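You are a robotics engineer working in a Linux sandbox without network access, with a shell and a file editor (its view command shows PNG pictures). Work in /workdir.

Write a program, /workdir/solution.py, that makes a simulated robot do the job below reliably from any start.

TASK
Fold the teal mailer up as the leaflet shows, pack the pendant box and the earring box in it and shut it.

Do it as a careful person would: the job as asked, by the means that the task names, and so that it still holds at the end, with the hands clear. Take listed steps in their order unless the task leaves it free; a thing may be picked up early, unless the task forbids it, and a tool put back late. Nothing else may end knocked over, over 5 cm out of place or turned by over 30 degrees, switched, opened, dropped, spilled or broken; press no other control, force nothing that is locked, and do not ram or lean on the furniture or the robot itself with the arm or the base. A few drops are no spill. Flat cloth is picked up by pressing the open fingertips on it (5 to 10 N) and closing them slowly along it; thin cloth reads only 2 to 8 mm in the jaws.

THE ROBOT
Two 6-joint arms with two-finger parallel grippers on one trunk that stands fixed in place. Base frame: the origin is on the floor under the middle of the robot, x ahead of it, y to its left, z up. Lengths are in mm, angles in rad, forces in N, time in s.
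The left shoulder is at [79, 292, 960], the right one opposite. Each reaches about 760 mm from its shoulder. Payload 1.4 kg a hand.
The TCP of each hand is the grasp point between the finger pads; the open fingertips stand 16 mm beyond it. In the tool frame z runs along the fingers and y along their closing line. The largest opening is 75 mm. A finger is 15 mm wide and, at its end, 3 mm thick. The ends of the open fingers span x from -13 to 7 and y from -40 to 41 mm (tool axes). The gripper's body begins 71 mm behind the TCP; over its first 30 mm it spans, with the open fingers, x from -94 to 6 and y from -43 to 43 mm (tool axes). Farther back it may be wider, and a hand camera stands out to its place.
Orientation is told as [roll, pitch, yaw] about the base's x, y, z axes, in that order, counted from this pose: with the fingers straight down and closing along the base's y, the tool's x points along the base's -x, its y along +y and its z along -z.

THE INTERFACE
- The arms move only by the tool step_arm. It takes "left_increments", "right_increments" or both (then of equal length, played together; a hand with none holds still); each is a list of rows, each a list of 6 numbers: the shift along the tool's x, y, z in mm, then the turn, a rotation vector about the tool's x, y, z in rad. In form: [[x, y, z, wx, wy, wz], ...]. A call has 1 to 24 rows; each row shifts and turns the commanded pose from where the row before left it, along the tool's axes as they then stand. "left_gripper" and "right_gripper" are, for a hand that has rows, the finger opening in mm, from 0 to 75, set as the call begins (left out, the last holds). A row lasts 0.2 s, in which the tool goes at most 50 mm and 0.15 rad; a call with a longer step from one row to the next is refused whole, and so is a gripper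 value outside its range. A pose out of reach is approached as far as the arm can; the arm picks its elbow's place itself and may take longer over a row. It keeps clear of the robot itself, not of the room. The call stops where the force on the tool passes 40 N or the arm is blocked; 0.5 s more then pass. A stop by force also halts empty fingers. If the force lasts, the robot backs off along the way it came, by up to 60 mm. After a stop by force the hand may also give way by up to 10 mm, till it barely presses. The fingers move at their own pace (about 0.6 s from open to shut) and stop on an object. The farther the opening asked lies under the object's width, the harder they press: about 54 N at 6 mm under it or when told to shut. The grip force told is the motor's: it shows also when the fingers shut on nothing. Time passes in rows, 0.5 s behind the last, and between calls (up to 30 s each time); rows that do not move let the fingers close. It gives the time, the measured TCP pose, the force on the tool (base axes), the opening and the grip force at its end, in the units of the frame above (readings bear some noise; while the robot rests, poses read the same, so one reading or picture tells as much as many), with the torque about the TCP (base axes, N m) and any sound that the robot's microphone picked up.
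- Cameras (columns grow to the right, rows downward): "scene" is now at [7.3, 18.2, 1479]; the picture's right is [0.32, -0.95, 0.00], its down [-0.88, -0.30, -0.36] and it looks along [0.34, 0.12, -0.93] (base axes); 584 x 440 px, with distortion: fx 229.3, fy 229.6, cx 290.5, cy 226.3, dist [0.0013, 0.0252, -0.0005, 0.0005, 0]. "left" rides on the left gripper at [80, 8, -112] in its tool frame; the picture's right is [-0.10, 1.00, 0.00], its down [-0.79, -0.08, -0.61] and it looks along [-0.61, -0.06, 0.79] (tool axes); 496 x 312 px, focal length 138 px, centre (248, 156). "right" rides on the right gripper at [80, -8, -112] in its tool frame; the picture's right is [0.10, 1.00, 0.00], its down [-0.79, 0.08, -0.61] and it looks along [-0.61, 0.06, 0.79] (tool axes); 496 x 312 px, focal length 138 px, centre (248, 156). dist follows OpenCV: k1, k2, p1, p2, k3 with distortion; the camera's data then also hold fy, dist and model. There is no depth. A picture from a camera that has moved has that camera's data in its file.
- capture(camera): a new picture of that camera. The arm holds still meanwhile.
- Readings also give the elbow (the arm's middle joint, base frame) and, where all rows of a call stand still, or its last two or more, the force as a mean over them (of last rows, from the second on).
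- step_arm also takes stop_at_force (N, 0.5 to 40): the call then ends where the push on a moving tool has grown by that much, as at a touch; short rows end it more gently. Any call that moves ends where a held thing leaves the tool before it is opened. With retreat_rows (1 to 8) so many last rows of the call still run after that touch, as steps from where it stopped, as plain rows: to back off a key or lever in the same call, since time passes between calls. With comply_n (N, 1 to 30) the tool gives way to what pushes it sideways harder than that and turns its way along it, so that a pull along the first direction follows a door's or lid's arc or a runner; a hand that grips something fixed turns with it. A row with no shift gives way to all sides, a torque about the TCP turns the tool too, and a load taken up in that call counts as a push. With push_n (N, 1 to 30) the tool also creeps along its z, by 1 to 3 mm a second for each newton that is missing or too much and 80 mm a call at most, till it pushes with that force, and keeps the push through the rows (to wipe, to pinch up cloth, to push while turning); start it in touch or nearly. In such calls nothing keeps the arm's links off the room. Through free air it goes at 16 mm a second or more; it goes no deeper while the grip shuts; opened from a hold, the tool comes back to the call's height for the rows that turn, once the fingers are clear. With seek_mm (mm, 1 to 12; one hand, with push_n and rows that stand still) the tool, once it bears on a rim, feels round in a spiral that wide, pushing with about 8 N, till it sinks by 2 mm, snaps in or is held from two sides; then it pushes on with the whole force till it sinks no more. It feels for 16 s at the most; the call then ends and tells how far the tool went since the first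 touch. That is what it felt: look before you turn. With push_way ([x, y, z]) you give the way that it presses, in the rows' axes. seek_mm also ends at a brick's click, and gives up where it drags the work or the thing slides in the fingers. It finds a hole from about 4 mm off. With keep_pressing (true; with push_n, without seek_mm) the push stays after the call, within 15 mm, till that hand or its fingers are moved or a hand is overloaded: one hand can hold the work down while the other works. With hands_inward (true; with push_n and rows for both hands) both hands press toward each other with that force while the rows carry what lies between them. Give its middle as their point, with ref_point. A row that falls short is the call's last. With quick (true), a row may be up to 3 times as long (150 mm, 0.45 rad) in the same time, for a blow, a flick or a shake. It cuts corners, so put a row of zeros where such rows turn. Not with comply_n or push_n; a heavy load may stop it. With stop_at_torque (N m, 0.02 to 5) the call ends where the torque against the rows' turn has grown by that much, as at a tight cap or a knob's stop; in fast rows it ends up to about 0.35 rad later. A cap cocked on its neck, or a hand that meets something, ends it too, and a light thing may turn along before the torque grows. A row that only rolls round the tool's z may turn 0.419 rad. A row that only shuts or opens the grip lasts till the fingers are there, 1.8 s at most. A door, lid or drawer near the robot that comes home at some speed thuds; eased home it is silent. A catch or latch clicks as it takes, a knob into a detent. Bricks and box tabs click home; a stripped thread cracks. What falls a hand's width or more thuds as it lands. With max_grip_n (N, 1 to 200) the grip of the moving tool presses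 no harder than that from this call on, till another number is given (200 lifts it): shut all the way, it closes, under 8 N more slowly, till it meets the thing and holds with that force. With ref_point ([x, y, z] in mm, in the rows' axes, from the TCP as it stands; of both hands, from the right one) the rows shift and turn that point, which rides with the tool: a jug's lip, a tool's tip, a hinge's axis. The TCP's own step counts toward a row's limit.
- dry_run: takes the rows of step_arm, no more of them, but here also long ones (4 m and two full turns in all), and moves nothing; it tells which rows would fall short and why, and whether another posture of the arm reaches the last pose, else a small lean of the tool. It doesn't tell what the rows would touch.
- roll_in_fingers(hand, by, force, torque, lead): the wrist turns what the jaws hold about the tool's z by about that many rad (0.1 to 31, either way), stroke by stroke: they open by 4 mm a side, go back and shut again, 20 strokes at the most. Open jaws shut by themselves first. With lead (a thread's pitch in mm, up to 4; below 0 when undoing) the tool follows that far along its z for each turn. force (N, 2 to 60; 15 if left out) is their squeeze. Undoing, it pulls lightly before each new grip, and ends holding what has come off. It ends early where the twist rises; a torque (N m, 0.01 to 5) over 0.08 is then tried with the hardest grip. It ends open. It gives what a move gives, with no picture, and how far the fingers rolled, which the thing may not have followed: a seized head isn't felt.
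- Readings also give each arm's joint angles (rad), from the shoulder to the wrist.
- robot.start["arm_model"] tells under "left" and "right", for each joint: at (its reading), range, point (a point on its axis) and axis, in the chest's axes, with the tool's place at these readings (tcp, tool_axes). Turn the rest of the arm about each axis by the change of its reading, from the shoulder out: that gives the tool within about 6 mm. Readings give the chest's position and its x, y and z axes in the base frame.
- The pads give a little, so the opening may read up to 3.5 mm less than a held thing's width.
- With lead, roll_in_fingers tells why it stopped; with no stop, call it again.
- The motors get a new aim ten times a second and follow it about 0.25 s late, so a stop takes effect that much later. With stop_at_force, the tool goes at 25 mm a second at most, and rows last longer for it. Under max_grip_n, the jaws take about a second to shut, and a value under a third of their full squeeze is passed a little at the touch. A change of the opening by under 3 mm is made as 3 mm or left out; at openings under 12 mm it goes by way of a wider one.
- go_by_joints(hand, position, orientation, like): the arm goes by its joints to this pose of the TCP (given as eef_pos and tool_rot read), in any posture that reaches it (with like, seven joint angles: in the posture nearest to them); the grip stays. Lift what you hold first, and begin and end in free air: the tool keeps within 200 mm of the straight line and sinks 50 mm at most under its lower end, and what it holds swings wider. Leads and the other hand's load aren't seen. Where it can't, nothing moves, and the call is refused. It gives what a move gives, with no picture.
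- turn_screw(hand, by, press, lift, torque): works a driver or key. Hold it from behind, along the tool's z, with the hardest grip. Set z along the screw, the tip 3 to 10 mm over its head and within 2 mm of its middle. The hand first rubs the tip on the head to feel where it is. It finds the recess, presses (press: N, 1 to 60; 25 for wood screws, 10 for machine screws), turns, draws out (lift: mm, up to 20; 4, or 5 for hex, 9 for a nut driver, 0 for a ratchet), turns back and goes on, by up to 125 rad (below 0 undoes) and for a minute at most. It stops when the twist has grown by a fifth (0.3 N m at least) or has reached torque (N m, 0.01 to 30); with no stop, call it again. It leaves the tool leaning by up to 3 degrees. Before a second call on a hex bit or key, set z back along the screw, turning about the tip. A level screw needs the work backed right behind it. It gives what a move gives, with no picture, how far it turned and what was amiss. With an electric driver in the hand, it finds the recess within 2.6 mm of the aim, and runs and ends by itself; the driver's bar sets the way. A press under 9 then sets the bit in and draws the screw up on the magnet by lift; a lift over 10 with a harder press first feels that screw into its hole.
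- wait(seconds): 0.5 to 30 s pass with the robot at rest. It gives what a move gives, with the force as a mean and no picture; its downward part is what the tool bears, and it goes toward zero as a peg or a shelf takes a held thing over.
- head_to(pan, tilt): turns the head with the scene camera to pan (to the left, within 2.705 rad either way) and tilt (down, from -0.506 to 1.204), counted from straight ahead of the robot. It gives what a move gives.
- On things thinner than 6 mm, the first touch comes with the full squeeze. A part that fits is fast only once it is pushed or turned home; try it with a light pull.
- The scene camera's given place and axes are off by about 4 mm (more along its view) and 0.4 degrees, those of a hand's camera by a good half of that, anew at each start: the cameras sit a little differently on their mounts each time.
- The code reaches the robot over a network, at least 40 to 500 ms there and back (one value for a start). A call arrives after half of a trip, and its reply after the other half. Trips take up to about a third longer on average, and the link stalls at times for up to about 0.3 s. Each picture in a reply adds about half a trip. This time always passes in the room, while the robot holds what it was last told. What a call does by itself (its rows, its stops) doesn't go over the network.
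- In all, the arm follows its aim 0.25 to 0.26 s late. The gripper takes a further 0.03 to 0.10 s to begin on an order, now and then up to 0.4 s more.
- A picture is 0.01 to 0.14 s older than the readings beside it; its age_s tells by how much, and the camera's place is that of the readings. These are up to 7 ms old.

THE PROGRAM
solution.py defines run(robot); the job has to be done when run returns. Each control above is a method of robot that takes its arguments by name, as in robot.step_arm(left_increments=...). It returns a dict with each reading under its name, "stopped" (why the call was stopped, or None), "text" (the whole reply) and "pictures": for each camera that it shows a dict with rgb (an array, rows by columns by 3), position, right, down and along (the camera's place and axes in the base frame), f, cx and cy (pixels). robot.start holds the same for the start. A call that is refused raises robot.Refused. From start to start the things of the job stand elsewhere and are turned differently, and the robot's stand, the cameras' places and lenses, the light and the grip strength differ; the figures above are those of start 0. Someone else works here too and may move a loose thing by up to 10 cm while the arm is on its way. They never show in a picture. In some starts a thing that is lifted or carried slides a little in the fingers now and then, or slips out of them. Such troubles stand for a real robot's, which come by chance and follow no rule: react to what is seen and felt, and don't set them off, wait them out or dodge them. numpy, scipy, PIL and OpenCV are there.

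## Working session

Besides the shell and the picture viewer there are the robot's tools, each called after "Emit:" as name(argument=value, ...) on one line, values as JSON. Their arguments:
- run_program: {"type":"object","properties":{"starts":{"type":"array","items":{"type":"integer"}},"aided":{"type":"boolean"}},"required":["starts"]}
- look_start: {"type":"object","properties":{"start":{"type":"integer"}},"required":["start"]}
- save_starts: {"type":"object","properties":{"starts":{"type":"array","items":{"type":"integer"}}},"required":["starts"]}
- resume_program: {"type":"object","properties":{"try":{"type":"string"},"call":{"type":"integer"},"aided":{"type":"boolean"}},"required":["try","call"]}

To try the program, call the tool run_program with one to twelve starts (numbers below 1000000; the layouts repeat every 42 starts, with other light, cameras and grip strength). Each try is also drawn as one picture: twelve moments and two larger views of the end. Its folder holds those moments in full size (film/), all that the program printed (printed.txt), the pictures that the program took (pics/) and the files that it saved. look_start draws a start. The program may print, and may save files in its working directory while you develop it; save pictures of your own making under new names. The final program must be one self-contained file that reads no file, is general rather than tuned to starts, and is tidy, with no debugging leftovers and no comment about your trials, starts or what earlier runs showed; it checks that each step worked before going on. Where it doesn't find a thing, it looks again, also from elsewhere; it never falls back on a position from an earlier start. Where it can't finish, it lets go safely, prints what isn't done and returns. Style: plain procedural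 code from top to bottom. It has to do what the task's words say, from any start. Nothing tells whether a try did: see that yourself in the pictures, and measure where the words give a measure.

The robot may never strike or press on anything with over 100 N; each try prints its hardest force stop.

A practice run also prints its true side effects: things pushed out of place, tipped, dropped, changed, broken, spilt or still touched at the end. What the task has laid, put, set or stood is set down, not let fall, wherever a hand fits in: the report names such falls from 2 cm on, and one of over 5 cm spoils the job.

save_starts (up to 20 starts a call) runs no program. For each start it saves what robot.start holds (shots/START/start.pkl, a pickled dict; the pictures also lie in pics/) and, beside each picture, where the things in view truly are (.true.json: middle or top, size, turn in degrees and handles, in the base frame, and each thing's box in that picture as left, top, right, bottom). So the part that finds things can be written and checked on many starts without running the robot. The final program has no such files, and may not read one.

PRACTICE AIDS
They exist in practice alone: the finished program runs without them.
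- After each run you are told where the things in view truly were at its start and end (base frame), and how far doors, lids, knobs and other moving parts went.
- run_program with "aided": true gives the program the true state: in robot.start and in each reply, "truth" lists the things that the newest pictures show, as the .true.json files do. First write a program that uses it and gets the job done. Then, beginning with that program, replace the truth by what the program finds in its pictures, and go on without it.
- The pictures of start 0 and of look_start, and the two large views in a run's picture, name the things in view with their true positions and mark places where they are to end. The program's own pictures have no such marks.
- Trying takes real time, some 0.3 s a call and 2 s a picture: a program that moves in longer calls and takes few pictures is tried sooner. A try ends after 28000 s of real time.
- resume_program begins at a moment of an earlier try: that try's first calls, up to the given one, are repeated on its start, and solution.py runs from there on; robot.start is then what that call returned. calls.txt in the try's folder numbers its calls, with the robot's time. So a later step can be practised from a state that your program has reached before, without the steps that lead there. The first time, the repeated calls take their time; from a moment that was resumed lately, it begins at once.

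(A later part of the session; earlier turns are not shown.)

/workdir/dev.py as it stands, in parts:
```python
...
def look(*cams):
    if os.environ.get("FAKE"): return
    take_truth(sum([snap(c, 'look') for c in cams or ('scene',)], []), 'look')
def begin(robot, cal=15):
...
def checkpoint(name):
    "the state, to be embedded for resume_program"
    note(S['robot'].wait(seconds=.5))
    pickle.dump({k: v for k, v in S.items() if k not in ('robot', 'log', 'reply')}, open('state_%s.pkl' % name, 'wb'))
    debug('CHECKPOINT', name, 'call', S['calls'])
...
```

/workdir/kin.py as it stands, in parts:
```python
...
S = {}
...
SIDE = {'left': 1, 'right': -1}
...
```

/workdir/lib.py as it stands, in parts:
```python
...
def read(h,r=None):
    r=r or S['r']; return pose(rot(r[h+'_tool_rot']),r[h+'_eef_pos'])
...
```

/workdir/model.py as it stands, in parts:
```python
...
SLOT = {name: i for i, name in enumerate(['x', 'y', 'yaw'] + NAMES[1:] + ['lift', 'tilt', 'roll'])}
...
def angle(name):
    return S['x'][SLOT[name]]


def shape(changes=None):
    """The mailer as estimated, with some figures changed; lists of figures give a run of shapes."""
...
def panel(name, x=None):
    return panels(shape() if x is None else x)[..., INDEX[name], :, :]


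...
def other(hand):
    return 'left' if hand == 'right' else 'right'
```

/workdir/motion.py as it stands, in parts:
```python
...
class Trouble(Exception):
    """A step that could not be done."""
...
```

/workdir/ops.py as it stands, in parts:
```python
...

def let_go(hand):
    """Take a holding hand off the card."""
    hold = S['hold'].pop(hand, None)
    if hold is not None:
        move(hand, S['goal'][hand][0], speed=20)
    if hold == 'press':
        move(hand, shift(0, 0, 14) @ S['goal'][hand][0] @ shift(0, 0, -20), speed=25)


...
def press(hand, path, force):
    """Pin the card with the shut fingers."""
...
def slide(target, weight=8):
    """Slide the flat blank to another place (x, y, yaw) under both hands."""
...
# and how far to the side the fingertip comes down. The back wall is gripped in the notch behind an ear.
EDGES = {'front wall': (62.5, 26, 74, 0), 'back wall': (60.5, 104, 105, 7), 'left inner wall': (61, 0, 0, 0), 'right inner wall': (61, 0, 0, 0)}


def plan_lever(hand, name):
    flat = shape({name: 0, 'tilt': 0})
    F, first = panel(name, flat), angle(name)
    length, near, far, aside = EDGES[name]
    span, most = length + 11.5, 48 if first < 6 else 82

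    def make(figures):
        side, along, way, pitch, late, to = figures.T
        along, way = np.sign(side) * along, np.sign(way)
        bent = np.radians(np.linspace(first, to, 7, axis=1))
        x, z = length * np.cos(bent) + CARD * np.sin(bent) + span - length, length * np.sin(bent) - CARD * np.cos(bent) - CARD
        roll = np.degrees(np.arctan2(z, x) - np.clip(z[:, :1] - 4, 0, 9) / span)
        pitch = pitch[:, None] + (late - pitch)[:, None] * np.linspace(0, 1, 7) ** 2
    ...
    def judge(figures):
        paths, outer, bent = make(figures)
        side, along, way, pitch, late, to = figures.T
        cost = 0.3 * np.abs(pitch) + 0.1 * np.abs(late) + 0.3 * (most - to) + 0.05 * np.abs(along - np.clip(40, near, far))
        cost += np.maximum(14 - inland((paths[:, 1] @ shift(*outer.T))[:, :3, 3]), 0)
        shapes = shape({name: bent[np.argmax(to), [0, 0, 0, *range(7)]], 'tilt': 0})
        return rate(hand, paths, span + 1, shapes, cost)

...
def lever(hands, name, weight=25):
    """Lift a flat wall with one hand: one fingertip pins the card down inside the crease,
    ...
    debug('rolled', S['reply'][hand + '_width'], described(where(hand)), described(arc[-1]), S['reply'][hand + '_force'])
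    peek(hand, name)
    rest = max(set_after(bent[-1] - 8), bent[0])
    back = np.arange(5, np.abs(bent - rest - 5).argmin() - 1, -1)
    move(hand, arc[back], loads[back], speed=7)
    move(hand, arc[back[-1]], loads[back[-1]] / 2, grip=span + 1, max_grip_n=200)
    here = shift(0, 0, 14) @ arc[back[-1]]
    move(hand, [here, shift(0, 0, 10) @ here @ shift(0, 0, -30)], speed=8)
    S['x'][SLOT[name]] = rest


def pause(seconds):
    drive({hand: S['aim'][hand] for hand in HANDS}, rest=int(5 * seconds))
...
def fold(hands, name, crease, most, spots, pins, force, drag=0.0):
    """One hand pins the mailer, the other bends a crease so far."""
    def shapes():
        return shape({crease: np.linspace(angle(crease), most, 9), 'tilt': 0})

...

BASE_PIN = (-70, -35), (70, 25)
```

```bash
cd /workdir
python3 - <<'EOF'
s=open('ops.py').read()
s=s.replace("""'left inner wall': (61, 0, 0, 0), 'right inner wall': (61, 0, 0, 0)}
""","""'left wall top': (67.7, 27, 36, 0), 'right wall top': (67.7, 27, 36, 0)}


def raised(name):
    \"\"\"The angle of a flap; a wall top and its inner wall count as one.\"\"\"
    return angle(name) + (angle(name.replace('wall top', 'inner wall')) if 'top' in name else 0)
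""")
s=s.replace("F, first = panel(name, flat), angle(name)","F, first = panel(name, flat), raised(name)")
s=s.replace("span, most = length + 11.5, 48","span, most = min(length + 11.5, 74), 48")
s=s.replace("shapes = shape({name: bent[np.argmax(to), [0, 0, 0, *range(7)]], 'tilt': 0})","shapes = shape({name: bent[np.argmax(to), [0, 0, 0, *range(7)]] - first + angle(name), 'tilt': 0})")
s=s.replace("    S['x'][SLOT[name]] = rest\n\n\ndef pause","    S['x'][SLOT[name]] += rest - bent[0]\n\n\ndef lift(hands, name, least):\n    for _ in range(7):\n        if raised(name) > least:\n            return\n        lever(hands, name)\n        look('left', 'right', 'scene')\n    raise Trouble('the %s does not come up' % name)\n\n\ndef pause")
s=s.replace("np.linspace(angle(crease), most, 9)","np.linspace(angle(crease), most, 8)")
s=s.replace("""    let_go(hand)
    press(other(hand), pin, 23)""","""    let_go(hand)
    press(other(hand), pin, 23)""")
s=s.replace("\n\nBASE_PIN = (-70, -35), (70, 25)\n","")
open('ops.py','w').write(s)
EOF
cat > x1.py <<'EOF'
from dev import *
def job(robot):
    begin(robot)
    look('left', 'right', 'scene')
    slide(np.array([375, 80, -52.]))
    lift(['left'], 'front wall', 15)
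    lift(['left'], 'back wall', 20)
    checkpoint('a')
    fold(['left'], 'lid', 'back wall', 105, ((30, -65), (80, 65)), [((-50, -30), (50, 10))], 1.1, 25)
    fold(['left'], 'lid', 'back wall', 145, ((20, -65), (40, 20)), [((100, -40), (150, 30))], 1.3)
    checkpoint('b')
    fold(['left'], 'front wall', 'front wall', 145, ((48, 25), (55, 70)), [((60, -10), (130, 30))], 2.3, 10)
    checkpoint('c')
    for name in ('left front ear', 'left back ear', 'right front ear', 'right back ear'):
        hand = name.split()[0]
        fold([hand], name, name, 143, ((28, -14), (38, 14)), [((-50 + 20 * SIDE[hand], -35), (50 + 20 * SIDE[hand], 25))], 1.0)
    checkpoint('d')
    let_go('left')
    lift(['right'], 'right wall top', 20)
    checkpoint('e')
EOF
./mk.sh kin.py model.py motion.py ops.py dev.py x1.py && time python3 fake.py 15 | cut -c1-170 | grep "plan\|lever\|Trou\|Err\|calls\|slide\|line"
```

```text
   0.0 slide [410.5  62.5 -63.8] -1.147216332429771
  21.2 lever left front wall 47.6501460665066 mark 12.9 (-32.4 -77.0 1.5|y0 l2>-79) (-32.4 -67.4 24.8|y-0 l39>90)
  48.5 lever left back wall 48.00000000000001 mark 13.5 (-104.4 76.0 1.5|y0 l2>92) (-104.4 66.5 24.3|y-0 l39>-91)
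  69.9 lever left back wall 78.54946354148885 mark 3.8 (-104.9 75.6 5.3|y-0 l4>-112) (-104.9 56.0 31.2|y7 l60>-76)
  90.9 plan left lid push 7.3 pin 13.2 (-65.0 170.3 80.5|y92 l84>164) (-65.0 27.0 116.6|y31 l83>148) (-0.0 -20.3 4.3|y11 l28>-77)
 120.7 plan left lid push 14.3 pin 13.3 (-18.1 108.0 86.6|y86 l67>142) (-18.1 -30.2 62.5|y91 l66>142) (125.9 -7.9 6.3|y27 l32>-12)
 144.4 plan left front wall push -3.8 pin 10.3 (69.0 -109.9 -5.4|y-15 l29>-129) (69.0 -17.3 30.3|y14 l34>-153) (130.0 14.9 6.8|y93 l50>-23)
  File "solution.py", line 924, in run
  File "solution.py", line 938, in job
  File "solution.py", line 845, in fold
  File "solution.py", line 819, in push
  File "solution.py", line 489, in travel
  File "solution.py", line 455, in route
    raise Trouble('no room for the %s hand at its goal' % hand)
Trouble: no room for the left hand at its goal
calls 73 cpu 40
real	0m40.268s
user	0m38.741s
sys	0m1.927s
```

```bash
cd /workdir && ls && wc -l *.py
```

```text
__pycache__
cal0.py
colfit.py
crop.py
dev.py
embed.py
fake.py
fit0.py
kin.py
lib.py
logpics.py
mk.sh
model.py
mont.py
motion.py
off.py
old
ops.py
out.sh
pics
prim.py
runs
shots
solution.py
spheres.npy
start0
state.py
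tmp
util.py
x0.py
x1.py
x2.py
    27 cal0.py
    37 colfit.py
     8 crop.py
    82 dev.py
     6 embed.py
    30 fake.py
    48 fit0.py
   114 kin.py
   104 lib.py
    13 logpics.py
   194 model.py
    15 mont.py
   229 motion.py
    17 off.py
   312 ops.py
    58 prim.py
   946 solution.py
     1 state.py
    27 util.py
     4 x0.py
    20 x1.py
    39 x2.py
  2331 total
```

```bash
cd /workdir && cat kin.py model.py
```

```text
import re

import numpy as np
import cv2
from scipy.spatial.transform import Rotation

HANDS = ('left', 'right')
TABLE = 740.0
S = {}


# ---------------------------------------------------------------- geometry

def turn(axis, degrees):
    """Rotation about a coordinate axis as 4x4; degrees may be an array."""
    a = np.radians(np.asarray(degrees, float))
    i, j = (axis + 1) % 3, (axis + 2) % 3
    T = np.zeros(a.shape + (4, 4)) + np.eye(4)
    T[..., i, i] = T[..., j, j] = np.cos(a)
    T[..., j, i] = np.sin(a)
    T[..., i, j] = -np.sin(a)
    return T


def shift(x, y=0.0, z=0.0):
    x, y, z = np.broadcast_arrays(x, y, z)
    T = np.zeros(x.shape + (4, 4)) + np.eye(4)
    T[..., 0, 3], T[..., 1, 3], T[..., 2, 3] = x, y, z
    return T


def pose(R, p):
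    R, p = np.asarray(R, float), np.asarray(p, float)
    T = np.zeros(np.broadcast_shapes(R.shape[:-2], p.shape[:-1]) + (4, 4)) + np.eye(4)
    T[..., :3, :3] = R[..., :3, :3]
    T[..., :3, 3] = p
    return T


def inv(T):
    R = np.swapaxes(T[..., :3, :3], -1, -2)
    return pose(R, -(R @ T[..., :3, 3:])[..., 0])


def apply(T, points):
    points = np.asarray(points, float)
    if points.ndim == 1:
        return T[..., :3, :3] @ points + T[..., :3, 3]
    return points @ np.swapaxes(T[..., :3, :3], -1, -2) + T[..., None, :3, 3]


def twist(v):
    """Pose from a shift (mm) and a rotation vector (rad)."""
    return pose(cv2.Rodrigues(np.array(v[3:6], float))[0], v[:3])


def untwist(T):
    return np.r_[T[:3, 3], Rotation.from_matrix(T[:3, :3]).as_rotvec()]


def unit(v):
    v = np.asarray(v, float)
    return v / (np.linalg.norm(v, axis=-1, keepdims=True) + 1e-12)


# ---------------------------------------------------------------- arms

DOWN = np.diag([-1.0, 1, -1, 1])
SIDE = {'left': 1, 'right': -1}
LOW = np.array([-148, -88, 2, -88, -88, -118.0])
HIGH = np.array([148, 118, 175, 88, 88, 118.0])
TOOL = shift(44, 0, 166.3)


def links(hand, q):
    """Frames of the six links for joint angles in degrees; the last one is the TCP."""
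    T = shift(60, 300 * SIDE[hand], 960) @ turn(2, q[..., 0])
    frames = [T]
    for k, offset, axis in ((1, (20, 0, 0), 1), (2, (0, 0, 264), 1), (3, (-60, 0, 245), 1), (4, (0, 0, 74), 0)):
        T = T @ shift(*offset) @ turn(axis, q[..., k])
        frames.append(T)
    return np.stack(frames + [T @ turn(2, q[..., 5]) @ TOOL], -3)


def forward(hand, q):
    return links(hand, q)[..., 5, :, :]


def inverse(hand, T):
    """Joint angles for TCP poses; a pose out of reach gives a stretched elbow beyond its limit."""
    wrist = (T @ inv(TOOL))[..., :3, 3] - [60, 300 * SIDE[hand], 960]
    q0 = np.arctan2(wrist[..., 1], wrist[..., 0])
    R = turn(2, -np.degrees(q0)) @ T
    pitch = np.arctan2(R[..., 0, 2], R[..., 2, 2]) % (2 * np.pi)
    r = np.hypot(wrist[..., 0], wrist[..., 1]) - 20 - 74 * np.sin(pitch)
    z = wrist[..., 2] - 74 * np.cos(pitch)
    fore = np.hypot(60, 245)
    bend = np.arccos(np.clip((r * r + z * z - 264 ** 2 - fore ** 2) / (2 * 264 * fore), -1, 1))
    q1 = np.arctan2(r, z) - np.arctan2(fore * np.sin(bend), 264 + fore * np.cos(bend))
    q2 = np.where(bend > 0.1, bend + np.arctan2(60, 245), -1.0)
    q4 = -np.arcsin(np.clip(R[..., 1, 2], -1, 1))
    return np.degrees(np.stack([q0, q1, q2, pitch - q1 - q2, q4, np.arctan2(R[..., 1, 0], R[..., 1, 1])], -1))


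def jacobian(hand, q, point):
    """Motion and turn, per rad of each joint, of a point that rides with the hand: (..., 6, 6)."""
    F = links(hand, q)
    axes = np.stack([F[..., k, :3, a] for k, a in enumerate((2, 1, 1, 1, 0, 2))], -2)
    return np.concatenate([np.cross(axes, point[..., None, :] - F[..., :3, 3][..., [0, 1, 2, 3, 4, 4], :]), axes], -1)


def reading(reply, hand):
    R = Rotation.from_euler('xyz', reply[hand + '_tool_rot']).as_matrix()
    return pose(R, reply[hand + '_eef_pos']) @ DOWN
from kin import *


# ---------------------------------------------------------------- the mailer
# Mailer frame: origin on the table under the middle of the base, x to the right, y toward the lid.

def blank():
    """Each panel: parent, a point of its crease, its outward direction and its outline, all as it lies flat."""
    def both(half):
        return half + [(-x, y) for x, y in half[::-1]]

    panels = {
        'base': (None, (0, 0), 0, both([(93.3, -51.5), (93.3, 51.5)])),
        'front wall': ('base', (0, -51.5), -90, both([(90, -114), (90, -51.5)])),
        'back wall': ('base', (0, 51.5), 90, both([(90, 51.5), (90, 114.4)])),
        'lid': ('back wall', (0, 114.4), 90, both([(82, 114.4), (82, 214)])),
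        'tuck flap': ('lid', (0, 214), 90, both([(77, 214), (77, 252), (72, 265), (59, 270)]))}
    ear = [(90, 54), (137, 54), (137, 97.5), (112, 112), (90, 112)]
    for side, s in (('left ', -1), ('right ', 1)):
        for name, parent, point, outline in (
                ('front ear', 'front wall', (90, -83), [(x, -y) for x, y in ear[::-1]]),
                ('back ear', 'back wall', (90, 83), ear),
                ('outer wall', 'base', (93.3, 0), [(93.3, -52), (156.3, -52), (156.3, 52), (93.3, 52)]),
                ('wall top', side + 'outer wall', (156.3, 0), [(156.3, -48.5), (163.3, -48.5), (163.3, 48.5), (156.3, 48.5)]),
                ('inner wall', side + 'wall top', (163.3, 0), [(163.3, -48.5), (224, -45.5), (224, 45.5), (163.3, 48.5)]),
                ('lid wing', 'lid', (82, 165), [(82, 115.5), (100, 122), (120, 138), (136, 159), (136, 186), (82, 205)])):
            panels[side + name] = (parent, (s * point[0], point[1]), 90 - 90 * s, [(s * x, y) for x, y in outline[::s]])
    return panels


BLANK = blank()
NAMES = list(BLANK)
INDEX = {name: i for i, name in enumerate(NAMES)}
PARENT = [INDEX.get(BLANK[name][0], -1) for name in NAMES]
FLAT = np.array([shift(*BLANK[name][1]) @ turn(2, BLANK[name][2]) for name in NAMES])
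OUTLINE = [apply(inv(FLAT[i]), [(x, y, 0) for x, y in BLANK[name][3]])[:, :2] for i, name in enumerate(NAMES)]
CARD = 1.5


def borders(outline):
    """The lines round a convex outline as (nx, ny, c), positive outside, padded to eight."""
    d = unit(np.roll(outline, -1, 0) - outline)
    n = np.c_[d[:, 1], -d[:, 0]]
    return np.resize(np.c_[n, -(n * outline).sum(1)], (8, 3))


BORDER = np.array([borders(outline) for outline in OUTLINE])

# The estimate S['x']: the mailer's place, its creases, how it is raised off the table,
# and for each arm the joints' offsets, a shift and the camera's seat.
SLOT = {name: i for i, name in enumerate(['x', 'y', 'yaw'] + NAMES[1:] + ['lift', 'tilt', 'roll'])}
ARM = {'left': 22, 'right': 37}


def angle(name):
    return S['x'][SLOT[name]]


def shape(changes=None):
    """The mailer as estimated, with some figures changed; lists of figures give a run of shapes."""
    values = np.broadcast_arrays(0, *(changes or {}).values())
    x = S['x'][:22] + np.zeros(values[0].shape + (1,))
    for name, value in zip(changes or {}, values[1:]):
        x[..., SLOT[name]] = value
    return x


def mailer(x=None):
    x = S['x'] if x is None else x
    return shift(x[..., 0], x[..., 1], TABLE) @ turn(2, x[..., 2])


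def panels(x):
    """Frames of all panels: x outward from the crease, y along it, z the way it folds."""
    x = np.asarray(x)
    lift, tilt, roll = np.moveaxis(x[..., 19:22], -1, 0)
    frames = [mailer(x) @ shift(0, 51.5, CARD + lift) @ turn(0, -tilt) @ turn(1, roll) @ shift(0, -51.5)]
    for i in range(1, len(NAMES)):
        frames.append(frames[PARENT[i]] @ inv(FLAT[PARENT[i]]) @ FLAT[i] @ turn(1, -x[..., 2 + i]))
    return np.stack(frames, -3)


def panel(name, x=None):
    return panels(shape() if x is None else x)[..., INDEX[name], :, :]


def inland(points):
    """How far points lie inside the table's front edge."""
    return points[..., :2] @ S['edge'][:2] - S['edge'][2]


RIM = [np.vstack([np.linspace(a, b, int(np.linalg.norm(b - a) / 18) + 1, endpoint=False) for a, b in zip(outline, np.roll(outline, -1, 0))])
       for outline in OUTLINE]


def box_distance(points, frame, half):
    d = np.abs(apply(inv(frame), points.reshape(-1, 3))) - half
    return (np.linalg.norm(np.maximum(d, 0), axis=1) + np.minimum(d.max(1), 0)).reshape(points.shape[:-1])


def plate_distance(points):
    return np.hypot(np.maximum(points[..., 0] - 172, 0), np.maximum(np.abs(points[..., 2] - 865) - 42, 0))


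def card_room(shapes):
    """Free room round the mailer in each of these shapes; its base has to stay on the table."""
    frames = panels(shapes)
    points = np.concatenate([apply(frames[..., i, :, :], np.c_[rim, 0 * rim[:, 0]]) for i, rim in enumerate(RIM)], -2)
    free = np.minimum(plate_distance(points).min(-1), inland(points[..., :len(RIM[0]), :]).min(-1))
    for frame, half in S['things'].values():
        free = np.minimum(free, box_distance(points, frame, half).min(-1))
    return free


def card_distance(frames, points):
    """Distance of points (..., K, n, 3) from each panel of the K shapes: (..., K, panel, n)."""
    local = apply(inv(frames).astype(np.float32), points[..., None, :, :]).astype(np.float32)
    outside = (local[..., :2] @ np.swapaxes(BORDER[..., :2], 1, 2).astype(np.float32) + BORDER[:, None, :, 2].astype(np.float32)).max(-1)
    return np.hypot(np.maximum(outside, 0), local[..., 2]) - CARD


# ---------------------------------------------------------------- shapes of the robot
# Hand poses below are those of the fingertips' end, with the tool's axes.

TIP = 16.0
ARM_BALLS = np.array([
    [1, 0, 0, 264, 50], [2, 0, 0, 60, 40], [2, -18, 0, 118, 36], [2, -40, 0, 182, 38], [2, -60, 0, 245, 42],
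    [2, -60, 16, 250, 42], [2, -60, -16, 250, 42], [3, 0, 0, 74, 34], [3, -38, 0, 74, 40], [3, 20, 0, 74, 40],
    [3, -35, 0, 35, 38], [4, 0, 0, 0, 34], [4, 0, 0, 35, 32]])


def hand_balls(opening):
    """Balls (x, y, z, radius) that fill the hand."""
    balls = []
    for h, width, count in ((1.5, 12, 3), (7, 17, 3), (13, 22, 3), (20, 28, 3), (28, 34, 3), (38, 41, 3), (50, 50, 3), (62, 60, 3), (74, 80, 4)):
        r = 1.25 + 0.115 * h
        for x in np.linspace(6 - r, 6 - width + r, count):
            balls += [(x, s * (opening / 2 + r), -h, r) for s in (-1, 1)]
    balls += [(x, y, -98, 15) for x in (-8, -32, -56, -80) for y in (-29, 0, 29)]
    return np.array(balls + [(-44, 0, -130, 32), (10, 0, -135, 12), (45, 0, -138, 12), (92, 0, -132, 24)])


def calibrated(hand, q):
    """True link frames for joint readings q."""
    c = S['x'][ARM[hand]:]
    return shift(*c[6:9]) @ links(hand, q + c[:6])


def tip_pose(hand, q):
    return calibrated(hand, q)[..., 5, :, :] @ shift(0, 0, TIP)


def joints_for(hand, T):
    c = S['x'][ARM[hand]:]
    return inverse(hand, shift(*-c[6:9]) @ T @ shift(0, 0, -TIP)) - c[:6]


def body(hand, q, opening, frames=calibrated):
    """Centres (..., n, 3) and radii of the balls of arm and hand, and how far each lies behind the fingertips."""
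    F = frames(hand, q)
    G = F[..., ARM_BALLS[:, 0], :, :]
    arm = (G[..., :3, :3] @ ARM_BALLS[:, 1:4, None])[..., 0] + G[..., :3, 3]
    balls = hand_balls(opening)
    centres = np.concatenate([arm, apply(F[..., 5, :, :] @ shift(0, 0, TIP), balls[:, :3])], -2)
    return centres, np.r_[ARM_BALLS[:, 4], balls[:, 3]], np.r_[np.full(len(ARM_BALLS), 200), -balls[:, 2]]


def room(hand, q, opening, shapes=None, touching=()):
    """Least free room (mm) along joint paths (..., K, 6); the fingertips may be nearer to the panels that they are to touch."""
    centres, radii, behind = body(hand, q, opening)
    near = np.maximum(0, 16 - 0.3 * behind) * bool(touching)
    slack = 0.3 * near - radii
    free = centres[..., 2] - TABLE + near - radii
    frames = panels(np.atleast_2d(shape() if shapes is None else shapes))
    free = np.minimum(free, (card_distance(frames, centres) + 0.7 * np.outer([name in touching for name in NAMES], near)).min(-2) + slack)
    for frame, half in S['things'].values():
        free = np.minimum(free, box_distance(centres, frame, half) + slack)
    free = np.minimum(free, np.where(np.arange(len(radii)) > 3, plate_distance(centres) - radii - 12, 99))
    limits = 2.5 * np.minimum(q - LOW, HIGH - q).min(-1)
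    return np.minimum(free.min(-1), limits).min(-1)


def arm_gap(hand, q, other_q):
    """Free room between the two arms, less a margin for the robot's own guard."""
    a, ra, ha = body(hand, q, S['opening'][hand], links)
    b, rb, _ = body(other(hand), other_q, S['opening'][other(hand)], links)
    keep = (ha > 70) | (np.arange(len(ha)) % 5 == 0)
    a, b = a[..., keep, :], b[..., keep, :]
    d = (a * a).sum(-1)[..., :, None] + (b * b).sum(-1)[..., None, :] - 2 * a @ np.swapaxes(b, -1, -2)
    return (np.sqrt(np.maximum(d, 0)) - ra[keep, None] - rb[keep]).min((-1, -2)) - 25


def other(hand):
    return 'left' if hand == 'right' else 'right'
```

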